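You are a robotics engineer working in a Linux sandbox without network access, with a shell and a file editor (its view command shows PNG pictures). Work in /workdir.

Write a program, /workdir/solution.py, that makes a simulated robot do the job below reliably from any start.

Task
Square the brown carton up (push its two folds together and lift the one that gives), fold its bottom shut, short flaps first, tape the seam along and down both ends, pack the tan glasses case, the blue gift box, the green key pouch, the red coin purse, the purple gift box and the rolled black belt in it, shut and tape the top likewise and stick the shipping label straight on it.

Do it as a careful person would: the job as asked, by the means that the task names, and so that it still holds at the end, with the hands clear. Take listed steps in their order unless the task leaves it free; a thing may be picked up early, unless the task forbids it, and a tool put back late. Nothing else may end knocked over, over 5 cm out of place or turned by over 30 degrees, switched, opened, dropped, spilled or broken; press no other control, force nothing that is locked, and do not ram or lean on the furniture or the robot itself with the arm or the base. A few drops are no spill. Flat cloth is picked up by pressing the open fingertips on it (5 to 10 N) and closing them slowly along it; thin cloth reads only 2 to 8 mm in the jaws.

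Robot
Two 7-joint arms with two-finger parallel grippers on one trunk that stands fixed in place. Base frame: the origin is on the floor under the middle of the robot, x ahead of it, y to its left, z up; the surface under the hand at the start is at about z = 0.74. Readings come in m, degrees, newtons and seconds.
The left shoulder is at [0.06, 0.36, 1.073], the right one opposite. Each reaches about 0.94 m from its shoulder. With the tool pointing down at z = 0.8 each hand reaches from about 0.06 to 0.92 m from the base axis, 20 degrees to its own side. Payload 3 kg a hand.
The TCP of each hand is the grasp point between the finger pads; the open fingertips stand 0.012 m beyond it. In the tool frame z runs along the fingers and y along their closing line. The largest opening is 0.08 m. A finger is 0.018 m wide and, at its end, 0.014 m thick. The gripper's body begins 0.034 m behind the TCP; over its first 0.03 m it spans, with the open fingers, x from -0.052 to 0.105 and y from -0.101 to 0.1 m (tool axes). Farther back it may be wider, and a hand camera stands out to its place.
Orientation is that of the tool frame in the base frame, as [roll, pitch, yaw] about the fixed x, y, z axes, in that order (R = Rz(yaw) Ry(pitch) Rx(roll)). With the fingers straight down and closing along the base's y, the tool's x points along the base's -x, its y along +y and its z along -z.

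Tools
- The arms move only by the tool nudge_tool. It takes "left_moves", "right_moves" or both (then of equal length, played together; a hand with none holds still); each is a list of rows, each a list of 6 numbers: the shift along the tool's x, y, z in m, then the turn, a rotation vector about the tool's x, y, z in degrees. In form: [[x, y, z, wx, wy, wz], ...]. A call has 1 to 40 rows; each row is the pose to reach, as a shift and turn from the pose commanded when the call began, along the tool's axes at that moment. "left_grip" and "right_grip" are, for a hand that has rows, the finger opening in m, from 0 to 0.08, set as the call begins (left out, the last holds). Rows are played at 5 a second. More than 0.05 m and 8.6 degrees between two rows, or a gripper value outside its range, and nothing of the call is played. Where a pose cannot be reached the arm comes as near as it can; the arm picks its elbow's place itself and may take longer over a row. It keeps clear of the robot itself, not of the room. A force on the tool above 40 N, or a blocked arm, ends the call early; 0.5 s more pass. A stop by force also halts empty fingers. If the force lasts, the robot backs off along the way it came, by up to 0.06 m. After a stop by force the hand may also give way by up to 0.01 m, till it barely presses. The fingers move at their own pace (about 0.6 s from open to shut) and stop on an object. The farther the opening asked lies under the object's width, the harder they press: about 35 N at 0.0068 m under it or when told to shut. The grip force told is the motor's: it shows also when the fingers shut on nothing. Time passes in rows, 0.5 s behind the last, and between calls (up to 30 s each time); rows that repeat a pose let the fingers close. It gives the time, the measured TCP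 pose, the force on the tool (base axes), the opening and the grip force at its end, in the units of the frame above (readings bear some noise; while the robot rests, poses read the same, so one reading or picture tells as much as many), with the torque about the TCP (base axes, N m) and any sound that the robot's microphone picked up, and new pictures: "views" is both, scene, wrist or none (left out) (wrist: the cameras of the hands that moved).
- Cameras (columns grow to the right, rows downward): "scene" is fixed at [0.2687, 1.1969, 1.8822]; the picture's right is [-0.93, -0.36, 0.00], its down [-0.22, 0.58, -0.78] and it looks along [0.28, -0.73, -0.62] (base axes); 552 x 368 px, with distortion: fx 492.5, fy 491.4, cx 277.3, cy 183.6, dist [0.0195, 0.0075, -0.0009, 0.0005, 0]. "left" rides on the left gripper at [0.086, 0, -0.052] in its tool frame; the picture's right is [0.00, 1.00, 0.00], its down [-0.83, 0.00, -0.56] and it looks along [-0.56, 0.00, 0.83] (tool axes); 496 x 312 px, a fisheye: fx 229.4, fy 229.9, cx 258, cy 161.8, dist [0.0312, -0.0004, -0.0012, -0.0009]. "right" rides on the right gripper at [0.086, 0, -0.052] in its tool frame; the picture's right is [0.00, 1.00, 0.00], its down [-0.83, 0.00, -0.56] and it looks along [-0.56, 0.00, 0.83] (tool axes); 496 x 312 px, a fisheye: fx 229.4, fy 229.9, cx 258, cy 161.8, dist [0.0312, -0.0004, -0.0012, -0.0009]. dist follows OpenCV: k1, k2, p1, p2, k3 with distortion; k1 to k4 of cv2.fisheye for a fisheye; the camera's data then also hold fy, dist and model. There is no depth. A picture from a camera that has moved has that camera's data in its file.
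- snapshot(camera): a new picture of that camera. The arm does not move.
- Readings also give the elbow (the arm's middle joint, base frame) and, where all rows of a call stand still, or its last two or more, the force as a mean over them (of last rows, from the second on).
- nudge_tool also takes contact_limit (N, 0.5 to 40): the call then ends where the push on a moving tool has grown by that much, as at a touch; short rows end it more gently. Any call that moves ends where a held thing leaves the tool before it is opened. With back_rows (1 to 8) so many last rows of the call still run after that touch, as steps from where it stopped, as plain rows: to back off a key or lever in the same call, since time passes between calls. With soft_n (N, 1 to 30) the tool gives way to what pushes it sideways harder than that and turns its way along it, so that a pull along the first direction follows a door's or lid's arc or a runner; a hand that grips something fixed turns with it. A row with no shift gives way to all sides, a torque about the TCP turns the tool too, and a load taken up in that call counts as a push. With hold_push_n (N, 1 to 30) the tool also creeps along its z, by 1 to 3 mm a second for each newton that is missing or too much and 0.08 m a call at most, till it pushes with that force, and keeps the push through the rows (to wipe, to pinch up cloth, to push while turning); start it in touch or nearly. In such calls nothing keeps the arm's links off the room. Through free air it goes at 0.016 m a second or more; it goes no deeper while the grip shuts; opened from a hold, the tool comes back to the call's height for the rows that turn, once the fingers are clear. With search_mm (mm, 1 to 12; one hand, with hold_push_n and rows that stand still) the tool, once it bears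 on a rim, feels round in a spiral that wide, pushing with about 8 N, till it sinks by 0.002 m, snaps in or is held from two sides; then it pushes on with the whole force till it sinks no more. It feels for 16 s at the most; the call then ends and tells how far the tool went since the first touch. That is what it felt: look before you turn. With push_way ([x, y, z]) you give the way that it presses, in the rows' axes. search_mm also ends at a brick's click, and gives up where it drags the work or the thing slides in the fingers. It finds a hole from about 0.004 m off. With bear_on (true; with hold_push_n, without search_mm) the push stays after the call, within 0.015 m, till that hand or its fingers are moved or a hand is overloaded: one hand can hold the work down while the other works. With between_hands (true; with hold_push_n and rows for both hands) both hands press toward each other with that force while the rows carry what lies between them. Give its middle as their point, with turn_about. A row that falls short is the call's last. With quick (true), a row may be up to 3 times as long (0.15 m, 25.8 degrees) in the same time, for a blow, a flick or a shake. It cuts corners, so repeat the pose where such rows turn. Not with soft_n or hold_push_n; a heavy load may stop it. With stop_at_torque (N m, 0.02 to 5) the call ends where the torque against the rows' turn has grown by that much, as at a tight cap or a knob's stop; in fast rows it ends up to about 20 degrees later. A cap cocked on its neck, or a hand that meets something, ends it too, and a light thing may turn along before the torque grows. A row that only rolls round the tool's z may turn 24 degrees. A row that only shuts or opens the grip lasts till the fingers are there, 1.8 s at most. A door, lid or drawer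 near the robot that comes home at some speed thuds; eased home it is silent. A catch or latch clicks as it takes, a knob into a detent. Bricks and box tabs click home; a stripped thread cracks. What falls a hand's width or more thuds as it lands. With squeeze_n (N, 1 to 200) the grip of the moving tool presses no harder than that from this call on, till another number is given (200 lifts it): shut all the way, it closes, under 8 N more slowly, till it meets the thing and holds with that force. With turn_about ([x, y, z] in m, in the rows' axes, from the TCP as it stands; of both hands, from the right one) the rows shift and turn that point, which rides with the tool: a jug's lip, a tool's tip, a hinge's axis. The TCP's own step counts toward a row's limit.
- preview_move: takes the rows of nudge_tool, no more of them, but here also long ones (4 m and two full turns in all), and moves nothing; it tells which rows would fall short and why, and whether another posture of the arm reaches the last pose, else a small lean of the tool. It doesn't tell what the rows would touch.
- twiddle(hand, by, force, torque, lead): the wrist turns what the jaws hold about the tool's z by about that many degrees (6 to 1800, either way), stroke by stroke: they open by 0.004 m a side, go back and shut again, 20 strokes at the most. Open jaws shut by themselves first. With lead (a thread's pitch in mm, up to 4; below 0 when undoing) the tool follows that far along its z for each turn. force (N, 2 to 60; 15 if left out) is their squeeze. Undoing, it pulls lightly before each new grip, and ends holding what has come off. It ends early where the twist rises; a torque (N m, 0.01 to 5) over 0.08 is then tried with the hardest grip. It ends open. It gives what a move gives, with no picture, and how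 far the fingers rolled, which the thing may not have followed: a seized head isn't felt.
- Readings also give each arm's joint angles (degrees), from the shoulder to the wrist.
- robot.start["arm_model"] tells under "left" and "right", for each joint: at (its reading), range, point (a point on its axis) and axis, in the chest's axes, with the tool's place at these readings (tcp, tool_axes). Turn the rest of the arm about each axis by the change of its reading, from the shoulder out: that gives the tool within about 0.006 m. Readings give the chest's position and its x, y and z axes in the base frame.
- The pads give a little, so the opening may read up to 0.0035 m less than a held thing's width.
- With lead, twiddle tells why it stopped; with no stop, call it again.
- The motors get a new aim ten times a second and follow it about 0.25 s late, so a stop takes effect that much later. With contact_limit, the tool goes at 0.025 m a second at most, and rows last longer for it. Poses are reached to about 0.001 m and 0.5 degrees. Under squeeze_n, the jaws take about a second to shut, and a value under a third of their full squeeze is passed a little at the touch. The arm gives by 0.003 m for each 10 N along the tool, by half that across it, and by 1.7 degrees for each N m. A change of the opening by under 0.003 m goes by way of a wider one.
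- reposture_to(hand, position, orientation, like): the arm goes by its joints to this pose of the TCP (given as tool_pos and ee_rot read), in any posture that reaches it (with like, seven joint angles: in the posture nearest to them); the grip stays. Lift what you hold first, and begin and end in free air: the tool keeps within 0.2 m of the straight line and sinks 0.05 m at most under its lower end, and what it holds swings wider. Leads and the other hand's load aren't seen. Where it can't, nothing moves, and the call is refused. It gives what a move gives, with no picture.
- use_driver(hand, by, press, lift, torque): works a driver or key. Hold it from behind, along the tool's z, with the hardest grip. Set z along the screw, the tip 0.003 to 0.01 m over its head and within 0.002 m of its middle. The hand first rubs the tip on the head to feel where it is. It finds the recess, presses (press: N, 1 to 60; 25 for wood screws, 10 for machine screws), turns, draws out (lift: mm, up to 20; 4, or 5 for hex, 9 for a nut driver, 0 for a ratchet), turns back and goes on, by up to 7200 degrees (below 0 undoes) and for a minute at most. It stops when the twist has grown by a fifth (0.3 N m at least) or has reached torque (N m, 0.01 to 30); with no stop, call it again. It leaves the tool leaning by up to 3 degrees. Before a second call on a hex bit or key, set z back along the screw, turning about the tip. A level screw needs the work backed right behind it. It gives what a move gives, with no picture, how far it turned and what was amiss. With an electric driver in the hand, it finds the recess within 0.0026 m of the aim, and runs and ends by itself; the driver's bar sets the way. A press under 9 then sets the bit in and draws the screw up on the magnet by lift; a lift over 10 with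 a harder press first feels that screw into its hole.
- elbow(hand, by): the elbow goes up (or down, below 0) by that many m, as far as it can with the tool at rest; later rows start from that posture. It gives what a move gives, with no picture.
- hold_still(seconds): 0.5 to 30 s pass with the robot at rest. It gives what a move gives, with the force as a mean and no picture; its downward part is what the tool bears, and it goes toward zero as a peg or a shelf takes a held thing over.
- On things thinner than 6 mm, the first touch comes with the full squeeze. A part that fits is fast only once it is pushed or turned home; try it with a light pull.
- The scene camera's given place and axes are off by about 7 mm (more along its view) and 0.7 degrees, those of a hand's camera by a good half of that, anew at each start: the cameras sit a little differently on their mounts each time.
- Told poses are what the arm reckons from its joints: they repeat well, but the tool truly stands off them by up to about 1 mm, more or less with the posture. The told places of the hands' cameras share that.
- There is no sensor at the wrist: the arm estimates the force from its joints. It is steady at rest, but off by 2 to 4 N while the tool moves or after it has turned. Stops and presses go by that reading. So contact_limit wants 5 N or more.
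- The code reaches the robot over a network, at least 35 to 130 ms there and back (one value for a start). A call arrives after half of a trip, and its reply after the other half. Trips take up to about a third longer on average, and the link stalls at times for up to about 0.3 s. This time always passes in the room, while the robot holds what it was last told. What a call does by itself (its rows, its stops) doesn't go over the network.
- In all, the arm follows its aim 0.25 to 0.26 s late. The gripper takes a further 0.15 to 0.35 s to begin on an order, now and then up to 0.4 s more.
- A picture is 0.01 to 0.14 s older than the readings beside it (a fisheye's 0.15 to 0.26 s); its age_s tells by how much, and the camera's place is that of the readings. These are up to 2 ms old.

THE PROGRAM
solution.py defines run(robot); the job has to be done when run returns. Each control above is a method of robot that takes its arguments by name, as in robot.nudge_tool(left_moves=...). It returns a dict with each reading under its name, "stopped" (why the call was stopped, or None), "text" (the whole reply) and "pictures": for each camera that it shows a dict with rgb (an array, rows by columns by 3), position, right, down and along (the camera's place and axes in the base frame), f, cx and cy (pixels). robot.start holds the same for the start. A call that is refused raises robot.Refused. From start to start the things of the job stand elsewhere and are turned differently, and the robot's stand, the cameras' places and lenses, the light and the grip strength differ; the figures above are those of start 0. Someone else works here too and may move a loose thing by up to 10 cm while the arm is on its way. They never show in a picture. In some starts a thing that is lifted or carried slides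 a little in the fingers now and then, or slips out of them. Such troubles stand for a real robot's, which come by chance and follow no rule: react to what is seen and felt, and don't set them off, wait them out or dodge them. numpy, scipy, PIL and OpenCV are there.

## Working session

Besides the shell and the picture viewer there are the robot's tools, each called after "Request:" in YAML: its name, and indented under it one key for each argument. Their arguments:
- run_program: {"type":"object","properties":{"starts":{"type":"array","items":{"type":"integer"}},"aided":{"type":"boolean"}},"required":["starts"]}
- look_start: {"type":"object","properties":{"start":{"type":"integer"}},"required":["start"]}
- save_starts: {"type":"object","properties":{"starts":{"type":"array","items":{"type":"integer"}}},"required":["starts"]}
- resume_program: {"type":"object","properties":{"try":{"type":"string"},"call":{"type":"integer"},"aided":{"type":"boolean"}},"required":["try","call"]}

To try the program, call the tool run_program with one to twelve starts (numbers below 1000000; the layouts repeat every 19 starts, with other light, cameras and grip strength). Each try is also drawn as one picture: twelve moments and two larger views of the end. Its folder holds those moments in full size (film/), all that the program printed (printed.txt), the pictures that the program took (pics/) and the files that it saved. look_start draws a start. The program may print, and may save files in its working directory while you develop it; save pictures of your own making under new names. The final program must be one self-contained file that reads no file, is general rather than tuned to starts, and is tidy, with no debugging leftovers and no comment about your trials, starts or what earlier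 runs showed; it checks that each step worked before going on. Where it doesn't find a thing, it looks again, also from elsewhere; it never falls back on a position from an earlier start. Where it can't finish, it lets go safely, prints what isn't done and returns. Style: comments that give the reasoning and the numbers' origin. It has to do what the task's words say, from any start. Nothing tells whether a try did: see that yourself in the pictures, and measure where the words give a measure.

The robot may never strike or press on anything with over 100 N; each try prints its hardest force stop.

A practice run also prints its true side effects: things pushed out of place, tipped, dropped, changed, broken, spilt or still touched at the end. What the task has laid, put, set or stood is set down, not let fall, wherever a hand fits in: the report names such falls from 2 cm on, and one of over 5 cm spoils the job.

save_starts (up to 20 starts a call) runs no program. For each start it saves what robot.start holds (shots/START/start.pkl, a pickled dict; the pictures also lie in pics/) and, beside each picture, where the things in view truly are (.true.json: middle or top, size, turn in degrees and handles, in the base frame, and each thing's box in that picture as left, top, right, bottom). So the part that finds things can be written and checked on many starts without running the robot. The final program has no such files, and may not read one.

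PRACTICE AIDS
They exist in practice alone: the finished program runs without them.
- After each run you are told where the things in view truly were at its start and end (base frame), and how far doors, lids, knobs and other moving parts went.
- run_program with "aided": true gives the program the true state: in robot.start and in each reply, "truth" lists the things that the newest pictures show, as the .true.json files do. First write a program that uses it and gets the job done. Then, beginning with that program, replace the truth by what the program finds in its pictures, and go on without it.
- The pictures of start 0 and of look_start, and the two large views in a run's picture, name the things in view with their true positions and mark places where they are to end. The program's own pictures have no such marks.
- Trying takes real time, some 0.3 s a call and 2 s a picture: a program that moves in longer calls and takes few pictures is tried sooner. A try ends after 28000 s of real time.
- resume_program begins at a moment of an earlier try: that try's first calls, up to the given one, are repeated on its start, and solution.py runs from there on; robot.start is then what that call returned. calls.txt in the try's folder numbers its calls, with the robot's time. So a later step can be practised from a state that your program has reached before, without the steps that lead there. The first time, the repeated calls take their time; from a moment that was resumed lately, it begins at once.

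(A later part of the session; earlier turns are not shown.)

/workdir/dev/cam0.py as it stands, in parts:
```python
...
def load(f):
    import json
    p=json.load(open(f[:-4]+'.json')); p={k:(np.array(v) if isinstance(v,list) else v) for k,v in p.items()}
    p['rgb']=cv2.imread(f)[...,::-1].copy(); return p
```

Request:
run_program:
  starts: [361,369,370,371,372,373,374,375,376,377,378,379]

```text
start 361: the program ran to its end; ended at 1353 s after 519 calls; force stops 0; side effects: none; picture: runs/088_start361/film.png
truly, at the start (base frame, m): brown carton middle [0.708, -0.007, 0.742], turned -105.0 degrees; tan glasses case middle [0.753, 0.232, 0.756], turned 85.0 degrees; brown carton inside top [0.665, 0.004, 0.828], turned -105.0 degrees; blue gift box middle [0.856, -0.623, 0.751], turned 150.0 degrees; green key pouch middle [0.818, -0.505, 0.751], turned -62.0 degrees; red coin purse middle [0.904, -0.104, 0.752], turned -137.0 degrees; purple gift box middle [0.62, -0.58, 0.754], turned 58.0 degrees; rolled black belt middle [0.667, 0.213, 0.755], turned -47.0 degrees; shipping label middle [0.876, 0.267, 0.815], turned -102.0 degrees; brown carton left bottom flap middle [0.63, 0.05, 0.749], turned to 0.0 degrees (shut 90.0, open 0.0); brown carton right bottom flap middle [0.568, -0.182, 0.745], turned to -0.0 degrees (shut 90.0, open 0.0); brown carton left wall middle [0.717, 0.027, 0.749], turned to 2.0 degrees (shut 90.0, open 0.0); brown carton back bottom flap middle [0.573, -0.147, 0.752], turned to 0.0 degrees (shut 90.0, open 0.0); brown carton right wall middle [0.655, -0.205, 0.745], turned to 2.0 degrees (shut 90.0, open 0.0); label feeder middle [0.901, 0.261, 0.777], turned -102.0 degrees; brown carton front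 bottom flap middle [0.617, 0.017, 0.742], turned to 0.0 degrees (shut 90.0, open 0.0)
truly, at the end (base frame, m): brown carton middle [0.633, -0.089, 0.792], turned 168.0 degrees; shipping label middle [0.642, -0.046, 0.845], turned -101.0 degrees; red tape gun middle [0.78, -0.353, 0.769], turned -7.0 degrees; brown carton front top flap middle [0.642, -0.047, 0.843], turned to 90.2 degrees (shut 90.0, open 0.0); brown carton back top flap middle [0.654, 0.039, 0.843], turned to 89.8 degrees (shut 90.0, open 0.0); brown carton back wall middle [0.663, 0.082, 0.792], turned to 91.8 degrees (shut 90.0, open 0.0); brown carton right top flap middle [0.571, 0.013, 0.839], turned to 89.9 degrees (shut 90.0, open 0.0)
truly, parts that move: brown carton left bottom flap turns from 90 (shut) to 0 (open) degrees: 0 at the start, 0 to 150.1 on the way, 89.7 at the end; brown carton right bottom flap turns from 90 (shut) to 0 (open) degrees: -0 at the start, -0 to 149.9 on the way, 89.7 at the end; brown carton left wall turns from 90 (shut) to 0 (open) degrees: 2 at the start, 2 to 132.2 on the way, 88.2 at the end; brown carton back bottom flap turns from 90 (shut) to 0 (open) degrees: 0 at the start, 0 to 90 on the way, 90 at the end; brown carton right wall turns from 90 (shut) to 0 (open) degrees: 2 at the start, 2 to 132.2 on the way, 88.2 at the end; brown carton front bottom flap turns from 90 (shut) to 0 (open) degrees: 0 at the start, -0.2 to 90.3 on the way, 90 at the end; brown carton back wall turns from 90 (shut) to 0 (open) degrees: 178 at the start, 47.8 to 178 on the way, 91.8 at the end; brown carton left top flap turns from 90 (shut) to 0 (open) degrees: 0 at the start, -68.3 to 142.7 on the way, 89.9 at the end
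Trying to pack the blue gift box: the load slipped out of the fingers.
Done.

start 369: the program ran to its end; ended at 1436 s after 545 calls; force stops 0; side effects: none; picture: runs/088_start369/film.png
truly, at the start (base frame, m): brown carton middle [0.676, 0.218, 0.742], turned -91.0 degrees; tan glasses case middle [0.864, 0.568, 0.756], turned 180.0 degrees; brown carton inside top [0.632, 0.219, 0.828], turned -91.0 degrees; blue gift box middle [0.898, -0.347, 0.751], turned 151.0 degrees; green key pouch middle [0.652, -0.319, 0.751], turned -13.0 degrees; red coin purse middle [0.904, 0.237, 0.752], turned 41.0 degrees; purple gift box middle [0.755, -0.448, 0.754], turned 15.0 degrees; rolled black belt middle [0.666, 0.415, 0.755], turned 123.0 degrees; shipping label middle [0.787, 0.442, 0.815], turned -91.0 degrees; brown carton left bottom flap middle [0.587, 0.255, 0.749], turned to 0.0 degrees (shut 90.0, open 0.0); brown carton left wall middle [0.677, 0.254, 0.749], turned to 2.0 degrees (shut 90.0, open 0.0); brown carton front bottom flap middle [0.582, 0.22, 0.742], turned to 0.0 degrees (shut 90.0, open 0.0); red tape gun middle [0.798, -0.173, 0.769], turned 5.0 degrees; brown carton back bottom flap middle [0.58, 0.05, 0.752], turned to 0.0 degrees (shut 90.0, open 0.0); brown carton back wall middle [0.673, 0.049, 0.752], turned to 178.0 degrees (shut 90.0, open 0.0); brown carton left top flap middle [0.767, 0.252, 0.749], turned to 0.0 degrees (shut 90.0, open 0.0)
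truly, at the end (base frame, m): brown carton middle [0.628, -0.051, 0.792], turned 170.0 degrees; shipping label middle [0.631, -0.007, 0.845], turned -100.0 degrees; brown carton back top flap middle [0.646, 0.078, 0.843], turned to 89.9 degrees (shut 90.0, open 0.0); brown carton back wall middle [0.654, 0.121, 0.792], turned to 91.7 degrees (shut 90.0, open 0.0); label feeder middle [0.813, 0.442, 0.777], turned -91.0 degrees; brown carton right top flap middle [0.564, 0.05, 0.839], turned to 89.9 degrees (shut 90.0, open 0.0); brown carton right wall middle [0.521, 0.056, 0.792], turned to 88.3 degrees (shut 90.0, open 0.0); brown carton front top flap middle [0.635, -0.008, 0.843], turned to 90.2 degrees (shut 90.0, open 0.0)
truly, parts that move: brown carton left bottom flap turns from 90 (shut) to 0 (open) degrees: 0 at the start, 0 to 149.6 on the way, 89.7 at the end; brown carton left wall turns from 90 (shut) to 0 (open) degrees: 2 at the start, 2 to 132.2 on the way, 88.3 at the end; brown carton front bottom flap turns from 90 (shut) to 0 (open) degrees: 0 at the start, 0 to 90.3 on the way, 90 at the end; brown carton back bottom flap turns from 90 (shut) to 0 (open) degrees: 0 at the start, 0 to 90.2 on the way, 90 at the end; brown carton back wall turns from 90 (shut) to 0 (open) degrees: 178 at the start, 47.8 to 178 on the way, 91.7 at the end; brown carton left top flap turns from 90 (shut) to 0 (open) degrees: 0 at the start, -68.3 to 142.8 on the way, 89.9 at the end; brown carton back top flap turns from 90 (shut) to 0 (open) degrees: 0 at the start, -68.1 to 90.1 on the way, 89.9 at the end; brown carton front top flap turns from 90 (shut) to 0 (open) degrees: 0 at the start, -67.8 to 90.3 on the way, 90.2 at the end
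Trying to pack the red coin purse: the fingers shut to 0.000 m on the red coin purse.
Done.

start 370: the program ran to its end; ended at 1306 s after 502 calls; force stops 0; side effects: none; picture: runs/088_start370/film.png
truly, at the start (base frame, m): brown carton middle [0.668, 0.137, 0.742], turned -95.0 degrees; tan glasses case middle [0.744, 0.478, 0.756], turned 60.0 degrees; brown carton inside top [0.624, 0.141, 0.828], turned -95.0 degrees; blue gift box middle [0.792, -0.396, 0.751], turned 83.0 degrees; green key pouch middle [0.67, -0.42, 0.751], turned -43.0 degrees; red coin purse middle [0.912, 0.235, 0.752], turned 1.0 degrees; purple gift box middle [0.931, -0.327, 0.754], turned -76.0 degrees; rolled black belt middle [0.623, 0.406, 0.755], turned -162.0 degrees; shipping label middle [0.853, 0.395, 0.815], turned -93.0 degrees; brown carton left bottom flap middle [0.582, 0.18, 0.749], turned to 0.0 degrees (shut 90.0, open 0.0); brown carton back bottom flap middle [0.56, -0.024, 0.752], turned to 0.0 degrees (shut 90.0, open 0.0); brown carton back wall middle [0.654, -0.032, 0.752], turned to 178.0 degrees (shut 90.0, open 0.0); brown carton front bottom flap middle [0.575, 0.145, 0.742], turned to 0.0 degrees (shut 90.0, open 0.0); brown carton left wall middle [0.671, 0.172, 0.749], turned to 2.0 degrees (shut 90.0, open 0.0); red tape gun middle [0.722, -0.231, 0.769], turned -4.0 degrees; brown carton back top flap middle [0.747, -0.04, 0.752], turned to 0.0 degrees (shut 90.0, open 0.0)
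truly, at the end (base frame, m): brown carton middle [0.631, -0.079, 0.792], turned 168.0 degrees; shipping label middle [0.639, -0.035, 0.845], turned -103.0 degrees; red tape gun middle [0.717, -0.229, 0.769], turned -4.0 degrees; brown carton back top flap middle [0.653, 0.05, 0.843], turned to 90.1 degrees (shut 90.0, open 0.0); brown carton back wall middle [0.662, 0.092, 0.792], turned to 91.8 degrees (shut 90.0, open 0.0); brown carton front top flap middle [0.64, -0.037, 0.843], turned to 90.2 degrees (shut 90.0, open 0.0); brown carton right top flap middle [0.57, 0.024, 0.839], turned to 89.9 degrees (shut 90.0, open 0.0); label feeder middle [0.879, 0.393, 0.777], turned -93.0 degrees
truly, parts that move: brown carton left bottom flap turns from 90 (shut) to 0 (open) degrees: 0 at the start, 0 to 150.2 on the way, 89.7 at the end; brown carton back bottom flap turns from 90 (shut) to 0 (open) degrees: 0 at the start, 0 to 90.2 on the way, 90 at the end; brown carton back wall turns from 90 (shut) to 0 (open) degrees: 178 at the start, 47.7 to 178 on the way, 91.8 at the end; brown carton front bottom flap turns from 90 (shut) to 0 (open) degrees: 0 at the start, -0.1 to 90.3 on the way, 90 at the end; brown carton left wall turns from 90 (shut) to 0 (open) degrees: 2 at the start, 2 to 132.3 on the way, 88.2 at the end; brown carton back top flap turns from 90 (shut) to 0 (open) degrees: 0 at the start, -67.6 to 90.2 on the way, 90.1 at the end; brown carton left top flap turns from 90 (shut) to 0 (open) degrees: 0 at the start, -68 to 142.7 on the way, 89.9 at the end; brown carton front top flap turns from 90 (shut) to 0 (open) degrees: 0 at the start, -68.1 to 90.3 on the way, 90.2 at the end
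Done.

start 371: the program ran to its end; ended at 1489 s after 550 calls; force stops 0; side effects: none; picture: runs/088_start371/film.png
truly, at the start (base frame, m): brown carton middle [0.661, 0.109, 0.742], turned -77.0 degrees; tan glasses case middle [0.684, 0.504, 0.756], turned -168.0 degrees; brown carton inside top [0.617, 0.099, 0.828], turned -77.0 degrees; blue gift box middle [0.778, -0.435, 0.751], turned 63.0 degrees; green key pouch middle [0.593, -0.416, 0.751], turned 174.0 degrees; red coin purse middle [0.886, 0.221, 0.752], turned -104.0 degrees; purple gift box middle [0.891, -0.411, 0.754], turned 103.0 degrees; rolled black belt middle [0.673, 0.353, 0.755], turned 165.0 degrees; shipping label middle [0.769, 0.365, 0.815], turned -82.0 degrees; label feeder middle [0.794, 0.369, 0.777], turned -82.0 degrees; brown carton left wall middle [0.653, 0.143, 0.749], turned to 2.0 degrees (shut 90.0, open 0.0); brown carton back bottom flap middle [0.607, -0.078, 0.752], turned to 0.0 degrees (shut 90.0, open 0.0); brown carton left bottom flap middle [0.565, 0.123, 0.749], turned to 0.0 degrees (shut 90.0, open 0.0); brown carton left top flap middle [0.741, 0.163, 0.749], turned to 0.0 degrees (shut 90.0, open 0.0); brown carton front bottom flap middle [0.569, 0.088, 0.742], turned to 0.0 degrees (shut 90.0, open 0.0); brown carton front top flap middle [0.752, 0.13, 0.742], turned to 0.0 degrees (shut 90.0, open 0.0)
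truly, at the end (base frame, m): brown carton middle [0.634, -0.09, 0.792], turned 169.0 degrees; shipping label middle [0.643, -0.05, 0.845], turned -101.0 degrees; label feeder middle [0.794, 0.369, 0.777], turned -82.0 degrees; brown carton front top flap middle [0.642, -0.047, 0.843], turned to 90.2 degrees (shut 90.0, open 0.0); red tape gun middle [0.79, -0.251, 0.769], turned 17.0 degrees; brown carton back top flap middle [0.655, 0.039, 0.843], turned to 90.0 degrees (shut 90.0, open 0.0); brown carton back wall middle [0.663, 0.081, 0.792], turned to 91.8 degrees (shut 90.0, open 0.0); brown carton right top flap middle [0.572, 0.013, 0.839], turned to 89.9 degrees (shut 90.0, open 0.0)
truly, parts that move: brown carton left wall turns from 90 (shut) to 0 (open) degrees: 2 at the start, 2 to 132.6 on the way, 88.2 at the end; brown carton back bottom flap turns from 90 (shut) to 0 (open) degrees: 0 at the start, 0 to 90.1 on the way, 90 at the end; brown carton left bottom flap turns from 90 (shut) to 0 (open) degrees: 0 at the start, 0 to 150.9 on the way, 89.7 at the end; brown carton left top flap turns from 90 (shut) to 0 (open) degrees: 0 at the start, -68.2 to 142.8 on the way, 89.9 at the end; brown carton front bottom flap turns from 90 (shut) to 0 (open) degrees: 0 at the start, 0 to 90.3 on the way, 90 at the end; brown carton front top flap turns from 90 (shut) to 0 (open) degrees: 0 at the start, -67.8 to 90.3 on the way, 90.2 at the end; brown carton back wall turns from 90 (shut) to 0 (open) degrees: 178 at the start, 47.4 to 178 on the way, 91.8 at the end; brown carton back top flap turns from 90 (shut) to 0 (open) degrees: 0 at the start, -68.1 to 90.2 on the way, 90 at the end
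Trying to tape the bottom: the tape gun has turned in the fingers.
Trying to pack the red coin purse: the load slipped out of the fingers.
Trying to tape the top: the tape gun has slid in the fingers.
Done.

start 372: the program ran to its end; ended at 1248 s after 486 calls; force stops 0; side effects: none; picture: runs/088_start372/film.png
truly, at the start (base frame, m): brown carton middle [0.738, 0.185, 0.742], turned -90.0 degrees; tan glasses case middle [0.602, 0.573, 0.756], turned 57.0 degrees; brown carton inside top [0.693, 0.185, 0.828], turned -90.0 degrees; blue gift box middle [0.793, -0.341, 0.751], turned 30.0 degrees; green key pouch middle [0.672, -0.406, 0.751], turned -81.0 degrees; red coin purse middle [0.743, 0.367, 0.752], turned 148.0 degrees; purple gift box middle [0.914, -0.332, 0.754], turned 66.0 degrees; rolled black belt middle [0.618, 0.445, 0.755], turned -17.0 degrees; shipping label middle [0.848, 0.45, 0.815], turned -90.0 degrees; brown carton left bottom flap middle [0.648, 0.22, 0.749], turned to 0.0 degrees (shut 90.0, open 0.0); brown carton front bottom flap middle [0.644, 0.185, 0.742], turned to 0.0 degrees (shut 90.0, open 0.0); brown carton right bottom flap middle [0.648, -0.02, 0.745], turned to -0.0 degrees (shut 90.0, open 0.0); brown carton back bottom flap middle [0.644, 0.015, 0.752], turned to 0.0 degrees (shut 90.0, open 0.0); red tape gun middle [0.752, -0.2, 0.769], turned 0.0 degrees; brown carton left wall middle [0.738, 0.22, 0.749], turned to 2.0 degrees (shut 90.0, open 0.0); brown carton back wall middle [0.738, 0.015, 0.752], turned to 178.0 degrees (shut 90.0, open 0.0)
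truly, at the end (base frame, m): brown carton middle [0.632, -0.057, 0.792], turned 170.0 degrees; shipping label middle [0.64, -0.015, 0.845], turned -100.0 degrees; brown carton back top flap middle [0.649, 0.072, 0.843], turned to 90.0 degrees (shut 90.0, open 0.0); brown carton back wall middle [0.656, 0.115, 0.792], turned to 91.8 degrees (shut 90.0, open 0.0); brown carton right top flap middle [0.567, 0.043, 0.839], turned to 89.9 degrees (shut 90.0, open 0.0); red tape gun middle [0.747, -0.2, 0.769], turned 1.0 degrees; brown carton right wall middle [0.524, 0.049, 0.792], turned to 88.2 degrees (shut 90.0, open 0.0); brown carton front top flap middle [0.639, -0.015, 0.843], turned to 90.2 degrees (shut 90.0, open 0.0); label feeder middle [0.874, 0.45, 0.777], turned -90.0 degrees
truly, parts that move: brown carton left bottom flap turns from 90 (shut) to 0 (open) degrees: 0 at the start, 0 to 149.3 on the way, 89.7 at the end; brown carton front bottom flap turns from 90 (shut) to 0 (open) degrees: 0 at the start, 0 to 90.3 on the way, 90 at the end; brown carton right bottom flap turns from 90 (shut) to 0 (open) degrees: -0 at the start, -0 to 149.2 on the way, 89.7 at the end; brown carton back bottom flap turns from 90 (shut) to 0 (open) degrees: 0 at the start, 0 to 90.2 on the way, 90 at the end; brown carton left wall turns from 90 (shut) to 0 (open) degrees: 2 at the start, 2 to 132.1 on the way, 88.2 at the end; brown carton back wall turns from 90 (shut) to 0 (open) degrees: 178 at the start, 47.9 to 178 on the way, 91.8 at the end; brown carton back top flap turns from 90 (shut) to 0 (open) degrees: 0 at the start, -66.7 to 90.2 on the way, 90 at the end; brown carton left top flap turns from 90 (shut) to 0 (open) degrees: 0 at the start, -67.6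 to 142.7 on the way, 89.9 at the end
Trying to pack the red coin purse: the load slipped out of the fingers.
Done.

start 373: the program ran to its end; ended at 1315 s after 494 calls; force stops 0; side effects: none; picture: runs/088_start373/film.png
truly, at the start (base frame, m): brown carton middle [0.738, 0.185, 0.742], turned -90.0 degrees; tan glasses case middle [0.621, 0.502, 0.756], turned -87.0 degrees; brown carton inside top [0.693, 0.185, 0.828], turned -90.0 degrees; blue gift box middle [0.763, -0.32, 0.751], turned -2.0 degrees; green key pouch middle [0.686, -0.401, 0.751], turned 168.0 degrees; red coin purse middle [0.939, 0.263, 0.752], turned 51.0 degrees; purple gift box middle [0.887, -0.383, 0.754], turned 143.0 degrees; rolled black belt middle [0.753, 0.417, 0.755], turned -167.0 degrees; shipping label middle [0.848, 0.45, 0.815], turned -90.0 degrees; red tape gun middle [0.752, -0.2, 0.769], turned 0.0 degrees; brown carton left bottom flap middle [0.648, 0.22, 0.749], turned to 0.0 degrees (shut 90.0, open 0.0); brown carton front bottom flap middle [0.644, 0.185, 0.742], turned to 0.0 degrees (shut 90.0, open 0.0); brown carton back bottom flap middle [0.644, 0.015, 0.752], turned to 0.0 degrees (shut 90.0, open 0.0); brown carton back wall middle [0.738, 0.015, 0.752], turned to 178.0 degrees (shut 90.0, open 0.0); brown carton left wall middle [0.738, 0.22, 0.749], turned to 2.0 degrees (shut 90.0, open 0.0); brown carton back top flap middle [0.832, 0.015, 0.752], turned to 0.0 degrees (shut 90.0, open 0.0)
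truly, at the end (base frame, m): brown carton middle [0.63, -0.06, 0.792], turned 169.0 degrees; shipping label middle [0.642, -0.019, 0.845], turned -100.0 degrees; brown carton back top flap middle [0.649, 0.069, 0.843], turned to 89.9 degrees (shut 90.0, open 0.0); brown carton back wall middle [0.657, 0.112, 0.792], turned to 91.7 degrees (shut 90.0, open 0.0); brown carton right top flap middle [0.567, 0.041, 0.839], turned to 89.9 degrees (shut 90.0, open 0.0); red tape gun middle [0.747, -0.197, 0.769], turned 1.0 degrees; brown carton front top flap middle [0.638, -0.018, 0.843], turned to 90.2 degrees (shut 90.0, open 0.0); brown carton right wall middle [0.524, 0.048, 0.792], turned to 88.3 degrees (shut 90.0, open 0.0); label feeder middle [0.874, 0.45, 0.777], turned -90.0 degrees
truly, parts that move: brown carton left bottom flap turns from 90 (shut) to 0 (open) degrees: 0 at the start, 0 to 150.1 on the way, 89.7 at the end; brown carton front bottom flap turns from 90 (shut) to 0 (open) degrees: 0 at the start, -0.1 to 90.3 on the way, 90 at the end; brown carton back bottom flap turns from 90 (shut) to 0 (open) degrees: 0 at the start, 0 to 90.1 on the way, 90 at the end; brown carton back wall turns from 90 (shut) to 0 (open) degrees: 178 at the start, 48.1 to 178 on the way, 91.7 at the end; brown carton left wall turns from 90 (shut) to 0 (open) degrees: 2 at the start, 2 to 131.9 on the way, 88.3 at the end; brown carton back top flap turns from 90 (shut) to 0 (open) degrees: 0 at the start, -67 to 90.1 on the way, 89.9 at the end; brown carton left top flap turns from 90 (shut) to 0 (open) degrees: 0 at the start, -67.7 to 142.7 on the way, 89.9 at the end; brown carton front top flap turns from 90 (shut) to 0 (open) degrees: 0 at the start, -67.3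 to 90.3 on the way, 90.2 at the end
Trying to tape the top: the tape gun has slid in the fingers.
Done.

start 374: the program ran to its end; ended at 1213 s after 468 calls; force stops 0; side effects: none; picture: runs/088_start374/film.png
truly, at the start (base frame, m): brown carton middle [0.74, 0.131, 0.742], turned -94.0 degrees; tan glasses case middle [0.641, 0.493, 0.756], turned 31.0 degrees; brown carton inside top [0.696, 0.134, 0.828], turned -94.0 degrees; blue gift box middle [0.716, -0.388, 0.751], turned -26.0 degrees; green key pouch middle [0.584, -0.386, 0.751], turned 49.0 degrees; red coin purse middle [0.695, 0.333, 0.752], turned -156.0 degrees; purple gift box middle [0.837, -0.381, 0.754], turned 169.0 degrees; rolled black belt middle [0.59, 0.314, 0.755], turned -162.0 degrees; shipping label middle [0.821, 0.357, 0.815], turned -82.0 degrees; brown carton right bottom flap middle [0.637, -0.067, 0.745], turned to -0.0 degrees (shut 90.0, open 0.0); brown carton back bottom flap middle [0.635, -0.032, 0.752], turned to 0.0 degrees (shut 90.0, open 0.0); red tape gun middle [0.718, -0.228, 0.769], turned -10.0 degrees; brown carton left bottom flap middle [0.653, 0.172, 0.749], turned to 0.0 degrees (shut 90.0, open 0.0); brown carton back wall middle [0.729, -0.038, 0.752], turned to 178.0 degrees (shut 90.0, open 0.0); brown carton front bottom flap middle [0.646, 0.137, 0.742], turned to 0.0 degrees (shut 90.0, open 0.0); brown carton left wall middle [0.742, 0.166, 0.749], turned to 2.0 degrees (shut 90.0, open 0.0)
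truly, at the end (base frame, m): brown carton middle [0.629, -0.079, 0.792], turned 167.0 degrees; shipping label middle [0.638, -0.037, 0.845], turned -103.0 degrees; red tape gun middle [0.71, -0.224, 0.769], turned -9.0 degrees; brown carton back top flap middle [0.653, 0.049, 0.843], turned to 89.9 degrees (shut 90.0, open 0.0); brown carton back wall middle [0.662, 0.091, 0.792], turned to 91.7 degrees (shut 90.0, open 0.0); label feeder middle [0.847, 0.36, 0.777], turned -82.0 degrees; brown carton front top flap middle [0.639, -0.037, 0.843], turned to 90.2 degrees (shut 90.0, open 0.0); brown carton right top flap middle [0.569, 0.024, 0.839], turned to 89.9 degrees (shut 90.0, open 0.0)
truly, parts that move: brown carton right bottom flap turns from 90 (shut) to 0 (open) degrees: -0 at the start, -0 to 149.1 on the way, 89.7 at the end; brown carton back bottom flap turns from 90 (shut) to 0 (open) degrees: 0 at the start, 0 to 90.2 on the way, 90 at the end; brown carton left bottom flap turns from 90 (shut) to 0 (open) degrees: 0 at the start, 0 to 150.2 on the way, 89.7 at the end; brown carton back wall turns from 90 (shut) to 0 (open) degrees: 178 at the start, 48 to 178 on the way, 91.7 at the end; brown carton front bottom flap turns from 90 (shut) to 0 (open) degrees: 0 at the start, -0.1 to 90.3 on the way, 90 at the end; brown carton left wall turns from 90 (shut) to 0 (open) degrees: 2 at the start, 2 to 132 on the way, 88.3 at the end; brown carton back top flap turns from 90 (shut) to 0 (open) degrees: 0 at the start, -68.2 to 90.1 on the way, 89.9 at the end; brown carton left top flap turns from 90 (shut) to 0 (open) degrees: 0 at the start, -68.5 to 142.8 on the way, 89.9 at the end
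Done.

start 375: the program ran to its end; ended at 1204 s after 463 calls; force stops 0; side effects: none; picture: runs/088_start375/film.png
truly, at the start (base frame, m): brown carton middle [0.722, 0.219, 0.742], turned -99.0 degrees; tan glasses case middle [0.595, 0.487, 0.756], turned 85.0 degrees; brown carton inside top [0.678, 0.226, 0.828], turned -99.0 degrees; blue gift box middle [0.69, -0.403, 0.751], turned 49.0 degrees; green key pouch middle [0.643, -0.31, 0.751], turned 1.0 degrees; red coin purse middle [0.733, 0.552, 0.752], turned -172.0 degrees; purple gift box middle [0.82, -0.335, 0.754], turned 39.0 degrees; rolled black belt middle [0.715, 0.412, 0.755], turned 70.0 degrees; shipping label middle [0.856, 0.486, 0.815], turned -108.0 degrees; brown carton left bottom flap middle [0.638, 0.267, 0.749], turned to 0.0 degrees (shut 90.0, open 0.0); brown carton front bottom flap middle [0.629, 0.233, 0.742], turned to 0.0 degrees (shut 90.0, open 0.0); brown carton left wall middle [0.727, 0.254, 0.749], turned to 2.0 degrees (shut 90.0, open 0.0); brown carton back bottom flap middle [0.603, 0.065, 0.752], turned to 0.0 degrees (shut 90.0, open 0.0); brown carton left top flap middle [0.816, 0.24, 0.749], turned to 0.0 degrees (shut 90.0, open 0.0); brown carton front top flap middle [0.815, 0.205, 0.742], turned to 0.0 degrees (shut 90.0, open 0.0); brown carton back wall middle [0.696, 0.051, 0.752], turned to 178.0 degrees (shut 90.0, open 0.0)
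truly, at the end (base frame, m): brown carton middle [0.633, -0.048, 0.792], turned 170.0 degrees; shipping label middle [0.64, -0.006, 0.845], turned -99.0 degrees; brown carton back top flap middle [0.65, 0.081, 0.843], turned to 89.9 degrees (shut 90.0, open 0.0); brown carton back wall middle [0.657, 0.124, 0.792], turned to 91.8 degrees (shut 90.0, open 0.0); brown carton right top flap middle [0.567, 0.052, 0.839], turned to 89.9 degrees (shut 90.0, open 0.0); red tape gun middle [0.724, -0.192, 0.769], turned 6.0 degrees; brown carton right wall middle [0.525, 0.058, 0.792], turned to 88.2 degrees (shut 90.0, open 0.0)
truly, parts that move: brown carton left bottom flap turns from 90 (shut) to 0 (open) degrees: 0 at the start, 0 to 150 on the way, 89.7 at the end; brown carton front bottom flap turns from 90 (shut) to 0 (open) degrees: 0 at the start, 0 to 90.3 on the way, 90 at the end; brown carton left wall turns from 90 (shut) to 0 (open) degrees: 2 at the start, 2 to 131.9 on the way, 88.2 at the end; brown carton back bottom flap turns from 90 (shut) to 0 (open) degrees: 0 at the start, 0 to 90.2 on the way, 90 at the end; brown carton left top flap turns from 90 (shut) to 0 (open) degrees: 0 at the start, -67.8 to 142.7 on the way, 89.9 at the end; brown carton front top flap turns from 90 (shut) to 0 (open) degrees: 0 at the start, -67.8 to 90.3 on the way, 90.2 at the end; brown carton back wall turns from 90 (shut) to 0 (open) degrees: 178 at the start, 48.1 to 178 on the way, 91.8 at the end; brown carton back top flap turns from 90 (shut) to 0 (open) degrees: 0 at the start, -67.8 to 90.1 on the way, 89.9 at the end
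Done.

start 376: the program ran to its end; ended at 1204 s after 466 calls; force stops 0; side effects: none; picture: runs/088_start376/film.png
truly, at the start (base frame, m): brown carton middle [0.738, 0.085, 0.742], turned -90.0 degrees; tan glasses case middle [0.608, 0.483, 0.756], turned -77.0 degrees; brown carton inside top [0.693, 0.085, 0.828], turned -90.0 degrees; blue gift box middle [0.819, -0.485, 0.751], turned 177.0 degrees; green key pouch middle [0.603, -0.438, 0.751], turned 75.0 degrees; red coin purse middle [0.736, 0.469, 0.752], turned 40.0 degrees; purple gift box middle [0.919, -0.475, 0.754], turned -99.0 degrees; rolled black belt middle [0.61, 0.356, 0.755], turned -43.0 degrees; shipping label middle [0.848, 0.35, 0.815], turned -90.0 degrees; brown carton back bottom flap middle [0.644, -0.085, 0.752], turned to 0.0 degrees (shut 90.0, open 0.0); brown carton back wall middle [0.738, -0.085, 0.752], turned to 178.0 degrees (shut 90.0, open 0.0); red tape gun middle [0.752, -0.3, 0.769], turned 0.0 degrees; brown carton left bottom flap middle [0.648, 0.12, 0.749], turned to 0.0 degrees (shut 90.0, open 0.0); brown carton back top flap middle [0.832, -0.085, 0.752], turned to 0.0 degrees (shut 90.0, open 0.0); brown carton front bottom flap middle [0.644, 0.085, 0.742], turned to 0.0 degrees (shut 90.0, open 0.0); label feeder middle [0.874, 0.35, 0.777], turned -90.0 degrees
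truly, at the end (base frame, m): brown carton middle [0.634, -0.089, 0.792], turned 168.0 degrees; shipping label middle [0.641, -0.046, 0.845], turned -102.0 degrees; red tape gun middle [0.747, -0.298, 0.769], turned 1.0 degrees; brown carton front top flap middle [0.643, -0.046, 0.843], turned to 90.2 degrees (shut 90.0, open 0.0); brown carton back top flap middle [0.656, 0.04, 0.843], turned to 89.9 degrees (shut 90.0, open 0.0); brown carton back wall middle [0.665, 0.082, 0.792], turned to 91.7 degrees (shut 90.0, open 0.0); brown carton right top flap middle [0.573, 0.014, 0.839], turned to 89.9 degrees (shut 90.0, open 0.0); label feeder middle [0.874, 0.35, 0.777], turned -90.0 degrees
truly, parts that move: brown carton back bottom flap turns from 90 (shut) to 0 (open) degrees: 0 at the start, 0 to 90.1 on the way, 90 at the end; brown carton back wall turns from 90 (shut) to 0 (open) degrees: 178 at the start, 48.1 to 178 on the way, 91.7 at the end; brown carton left bottom flap turns from 90 (shut) to 0 (open) degrees: 0 at the start, 0 to 149.1 on the way, 89.7 at the end; brown carton back top flap turns from 90 (shut) to 0 (open) degrees: 0 at the start, -67.3 to 90.1 on the way, 89.9 at the end; brown carton front bottom flap turns from 90 (shut) to 0 (open) degrees: 0 at the start, 0 to 90.3 on the way, 90 at the end; brown carton left wall turns from 90 (shut) to 0 (open) degrees: 2 at the start, 2 to 131.9 on the way, 88.3 at the end; brown carton left top flap turns from 90 (shut) to 0 (open) degrees: 0 at the start, -67.8 to 142.7 on the way, 89.9 at the end; brown carton front top flap turns from 90 (shut) to 0 (open) degrees: 0 at the start, -67.6 to 90.3 on the way, 90.2 at the end
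Trying to pack the purple gift box: the hand felt nothing where it was to press.
Done.

start 377: the program ran to its end; ended at 1345 s after 505 calls; force stops 0; side effects: none; picture: runs/088_start377/film.png
truly, at the start (base frame, m): brown carton middle [0.669, 0.104, 0.742], turned -92.0 degrees; tan glasses case middle [0.71, 0.363, 0.756], turned -109.0 degrees; brown carton inside top [0.624, 0.106, 0.828], turned -92.0 degrees; blue gift box middle [0.634, -0.452, 0.751], turned 81.0 degrees; green key pouch middle [0.746, -0.416, 0.751], turned -7.0 degrees; red coin purse middle [0.595, 0.32, 0.752], turned -87.0 degrees; purple gift box middle [0.917, -0.451, 0.754], turned -139.0 degrees; rolled black belt middle [0.601, 0.54, 0.755], turned -67.0 degrees; shipping label middle [0.83, 0.424, 0.815], turned -101.0 degrees; brown carton back bottom flap middle [0.57, -0.063, 0.752], turned to 0.0 degrees (shut 90.0, open 0.0); brown carton back wall middle [0.664, -0.065, 0.752], turned to 178.0 degrees (shut 90.0, open 0.0); brown carton left bottom flap middle [0.58, 0.142, 0.749], turned to 0.0 degrees (shut 90.0, open 0.0); brown carton front bottom flap middle [0.575, 0.107, 0.742], turned to 0.0 degrees (shut 90.0, open 0.0); brown carton back top flap middle [0.758, -0.068, 0.752], turned to 0.0 degrees (shut 90.0, open 0.0); brown carton left wall middle [0.67, 0.139, 0.749], turned to 2.0 degrees (shut 90.0, open 0.0); red tape gun middle [0.777, -0.269, 0.769], turned 7.0 degrees
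truly, at the end (base frame, m): brown carton middle [0.633, -0.085, 0.792], turned 168.0 degrees; shipping label middle [0.64, -0.044, 0.845], turned -102.0 degrees; red tape gun middle [0.77, -0.268, 0.769], turned 8.0 degrees; brown carton front top flap middle [0.642, -0.043, 0.843], turned to 90.2 degrees (shut 90.0, open 0.0); brown carton back top flap middle [0.654, 0.043, 0.843], turned to 89.9 degrees (shut 90.0, open 0.0); brown carton back wall middle [0.663, 0.086, 0.792], turned to 91.7 degrees (shut 90.0, open 0.0); label feeder middle [0.855, 0.419, 0.777], turned -101.0 degrees; brown carton right top flap middle [0.571, 0.017, 0.839], turned to 89.9 degrees (shut 90.0, open 0.0)
truly, parts that move: brown carton back bottom flap turns from 90 (shut) to 0 (open) degrees: 0 at the start, 0 to 90.1 on the way, 90 at the end; brown carton back wall turns from 90 (shut) to 0 (open) degrees: 178 at the start, 47.6 to 178 on the way, 91.7 at the end; brown carton left bottom flap turns from 90 (shut) to 0 (open) degrees: 0 at the start, 0 to 149.4 on the way, 89.7 at the end; brown carton front bottom flap turns from 90 (shut) to 0 (open) degrees: 0 at the start, -0.2 to 90.3 on the way, 90 at the end; brown carton back top flap turns from 90 (shut) to 0 (open) degrees: 0 at the start, -67.3 to 90.1 on the way, 89.9 at the end; brown carton left wall turns from 90 (shut) to 0 (open) degrees: 2 at the start, 2 to 132.4 on the way, 88.3 at the end; brown carton front top flap turns from 90 (shut) to 0 (open) degrees: 0 at the start, -68 to 90.3 on the way, 90.2 at the end; brown carton left top flap turns from 90 (shut) to 0 (open) degrees: 0 at the start, -68.5 to 142.8 on the way, 89.9 at the end
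Trying to tape the bottom: the load slipped out of the fingers.
Trying to tape the top: the tape gun has slid in the fingers.
Done.

start 378: the program ran to its end; ended at 1206 s after 453 calls; force stops 0; side effects: none; picture: runs/088_start378/film.png
truly, at the start (base frame, m): brown carton middle [0.707, 0.202, 0.742], turned -95.0 degrees; tan glasses case middle [0.674, 0.571, 0.756], turned -76.0 degrees; brown carton inside top [0.662, 0.206, 0.828], turned -95.0 degrees; blue gift box middle [0.893, -0.335, 0.751], turned 131.0 degrees; green key pouch middle [0.629, -0.357, 0.751], turned 39.0 degrees; red coin purse middle [0.938, 0.274, 0.752], turned -107.0 degrees; purple gift box middle [0.747, -0.323, 0.754], turned -83.0 degrees; rolled black belt middle [0.69, 0.435, 0.755], turned -145.0 degrees; shipping label middle [0.857, 0.453, 0.815], turned -75.0 degrees; brown carton left bottom flap middle [0.62, 0.245, 0.749], turned to 0.0 degrees (shut 90.0, open 0.0); red tape gun middle [0.797, -0.169, 0.769], turned -4.0 degrees; brown carton right bottom flap middle [0.599, 0.005, 0.745], turned to -0.0 degrees (shut 90.0, open 0.0); brown carton back bottom flap middle [0.599, 0.041, 0.752], turned to 0.0 degrees (shut 90.0, open 0.0); brown carton front bottom flap middle [0.613, 0.21, 0.742], turned to 0.0 degrees (shut 90.0, open 0.0); brown carton back wall middle [0.692, 0.033, 0.752], turned to 178.0 degrees (shut 90.0, open 0.0); brown carton left wall middle [0.71, 0.237, 0.749], turned to 2.0 degrees (shut 90.0, open 0.0)
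truly, at the end (base frame, m): brown carton middle [0.631, -0.038, 0.792], turned 170.0 degrees; shipping label middle [0.638, 0.005, 0.845], turned -100.0 degrees; brown carton back top flap middle [0.648, 0.091, 0.843], turned to 90.0 degrees (shut 90.0, open 0.0); brown carton back wall middle [0.656, 0.134, 0.792], turned to 91.8 degrees (shut 90.0, open 0.0); brown carton right top flap middle [0.566, 0.062, 0.839], turned to 89.9 degrees (shut 90.0, open 0.0); brown carton right wall middle [0.523, 0.069, 0.792], turned to 88.2 degrees (shut 90.0, open 0.0)
truly, parts that move: brown carton left bottom flap turns from 90 (shut) to 0 (open) degrees: 0 at the start, 0 to 150.9 on the way, 89.7 at the end; brown carton right bottom flap turns from 90 (shut) to 0 (open) degrees: -0 at the start, -0 to 149 on the way, 89.7 at the end; brown carton back bottom flap turns from 90 (shut) to 0 (open) degrees: 0 at the start, 0 to 90.2 on the way, 90 at the end; brown carton front bottom flap turns from 90 (shut) to 0 (open) degrees: 0 at the start, -0.3 to 90.3 on the way, 90 at the end; brown carton back wall turns from 90 (shut) to 0 (open) degrees: 178 at the start, 47.6 to 178 on the way, 91.8 at the end; brown carton left wall turns from 90 (shut) to 0 (open) degrees: 2 at the start, 2 to 132.4 on the way, 88.2 at the end; brown carton back top flap turns from 90 (shut) to 0 (open) degrees: 0 at the start, -67.7 to 90.2 on the way, 90 at the end; brown carton left top flap turns from 90 (shut) to 0 (open) degrees: 0 at the start, -68.7 to 142.7 on the way, 89.9 at the end
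Done.

start 379: the program ran to its end; ended at 1254 s after 464 calls; force stops 0; side effects: none; picture: runs/088_start379/film.png
truly, at the start (base frame, m): brown carton middle [0.738, 0.085, 0.742], turned -90.0 degrees; tan glasses case middle [0.811, 0.472, 0.756], turned -163.0 degrees; brown carton inside top [0.693, 0.085, 0.828], turned -90.0 degrees; blue gift box middle [0.788, -0.481, 0.751], turned 73.0 degrees; green key pouch middle [0.625, -0.495, 0.751], turned 34.0 degrees; red coin purse middle [0.627, 0.459, 0.752], turned -164.0 degrees; purple gift box middle [0.894, -0.499, 0.754], turned -22.0 degrees; rolled black belt middle [0.625, 0.331, 0.755], turned 91.0 degrees; shipping label middle [0.848, 0.35, 0.815], turned -90.0 degrees; brown carton right bottom flap middle [0.648, -0.12, 0.745], turned to -0.0 degrees (shut 90.0, open 0.0); brown carton back bottom flap middle [0.644, -0.085, 0.752], turned to 0.0 degrees (shut 90.0, open 0.0); red tape gun middle [0.752, -0.3, 0.769], turned 0.0 degrees; brown carton back wall middle [0.738, -0.085, 0.752], turned to 178.0 degrees (shut 90.0, open 0.0); brown carton left bottom flap middle [0.648, 0.12, 0.749], turned to 0.0 degrees (shut 90.0, open 0.0); brown carton front bottom flap middle [0.644, 0.085, 0.742], turned to 0.0 degrees (shut 90.0, open 0.0); brown carton back top flap middle [0.832, -0.085, 0.752], turned to 0.0 degrees (shut 90.0, open 0.0)
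truly, at the end (base frame, m): brown carton middle [0.636, -0.09, 0.792], turned 169.0 degrees; shipping label middle [0.637, -0.047, 0.845], turned -101.0 degrees; red tape gun middle [0.745, -0.298, 0.769], turned 1.0 degrees; brown carton front top flap middle [0.645, -0.048, 0.843], turned to 90.2 degrees (shut 90.0, open 0.0); brown carton back top flap middle [0.657, 0.039, 0.843], turned to 90.0 degrees (shut 90.0, open 0.0); brown carton back wall middle [0.665, 0.081, 0.792], turned to 91.8 degrees (shut 90.0, open 0.0); label feeder middle [0.874, 0.35, 0.777], turned -90.0 degrees; brown carton right top flap middle [0.574, 0.012, 0.839], turned to 89.9 degrees (shut 90.0, open 0.0)
truly, parts that move: brown carton right bottom flap turns from 90 (shut) to 0 (open) degrees: -0 at the start, -0 to 149.7 on the way, 89.7 at the end; brown carton back bottom flap turns from 90 (shut) to 0 (open) degrees: 0 at the start, 0 to 90.3 on the way, 90 at the end; brown carton back wall turns from 90 (shut) to 0 (open) degrees: 178 at the start, 48.3 to 178 on the way, 91.8 at the end; brown carton left bottom flap turns from 90 (shut) to 0 (open) degrees: 0 at the start, 0 to 149.1 on the way, 89.7 at the end; brown carton front bottom flap turns from 90 (shut) to 0 (open) degrees: 0 at the start, -0.1 to 90.3 on the way, 90 at the end; brown carton back top flap turns from 90 (shut) to 0 (open) degrees: 0 at the start, -67.9 to 90.2 on the way, 90 at the end; brown carton left wall turns from 90 (shut) to 0 (open) degrees: 2 at the start, 2 to 131.7 on the way, 88.2 at the end; brown carton left top flap turns from 90 (shut) to 0 (open) degrees: 0 at the start, -67.9 to 142.8 on the way, 89.9 at the end
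Trying to tape the top: the load slipped out of the fingers.
Done.
```

```bash
cd /workdir && python3 dev/review.py 088 /tmp/r1.png 361 369 370 371 372 373; python3 dev/review.py 088 /tmp/r2.png 374 375 376 377 378 379; python3 - <<'EOF'
import glob,json,cv2,numpy as np
ims=[]
for R in sorted(glob.glob('/workdir/runs/088_*')):
    fs=sorted(glob.glob(R+'/pics/*.png'),key=lambda f:int(f.split('/')[-1].split('_')[0]))
    J=[json.load(open(f[:-4]+'.json')) for f in fs]
    idx=[i for i in range(len(fs)-1) if 'scene' not in fs[i] and J[i]['along'][0]<-0.1 and J[i]['position'][0]>0.72 and J[i+1]['position'][0]<0.42]
    c=[i for i in range(idx[0],idx[-1]) if abs(J[i]['position'][2]-1.06)<0.006 and J[i]['along'][0]>0.5 and abs(J[i]['position'][1])<0.15]
    f=fs[c[-1]]; im=np.ascontiguousarray(cv2.imread(f)[::-1,::-1][20:300,60:420])
    cv2.putText(im,R[-3:]+' '+f.split('/')[-1],(5,14),0,0.45,(0,255,255),1,cv2.LINE_AA); ims.append(im)
cv2.imwrite('/tmp/r3.png',np.vstack([np.hstack(ims[i:i+4]) for i in (0,4,8)]))
EOF
```

```text
/workdir/runs/088_start361 [41, 95]
/workdir/runs/088_start369 [37, 95]
/workdir/runs/088_start370 [39, 85]
/workdir/runs/088_start371 [43, 108]
/workdir/runs/088_start372 [33, 91]
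/workdir/runs/088_start373 [37, 90]
/workdir/runs/088_start374 [37, 81]
/workdir/runs/088_start375 [33, 81]
/workdir/runs/088_start376 [33, 81]
/workdir/runs/088_start377 [45, 101]
/workdir/runs/088_start378 [35, 80]
/workdir/runs/088_start379 [33, 89]Traceback (most recent call last):
  File "<stdin>", line 8, in <module>
IndexError: list index out of range
```

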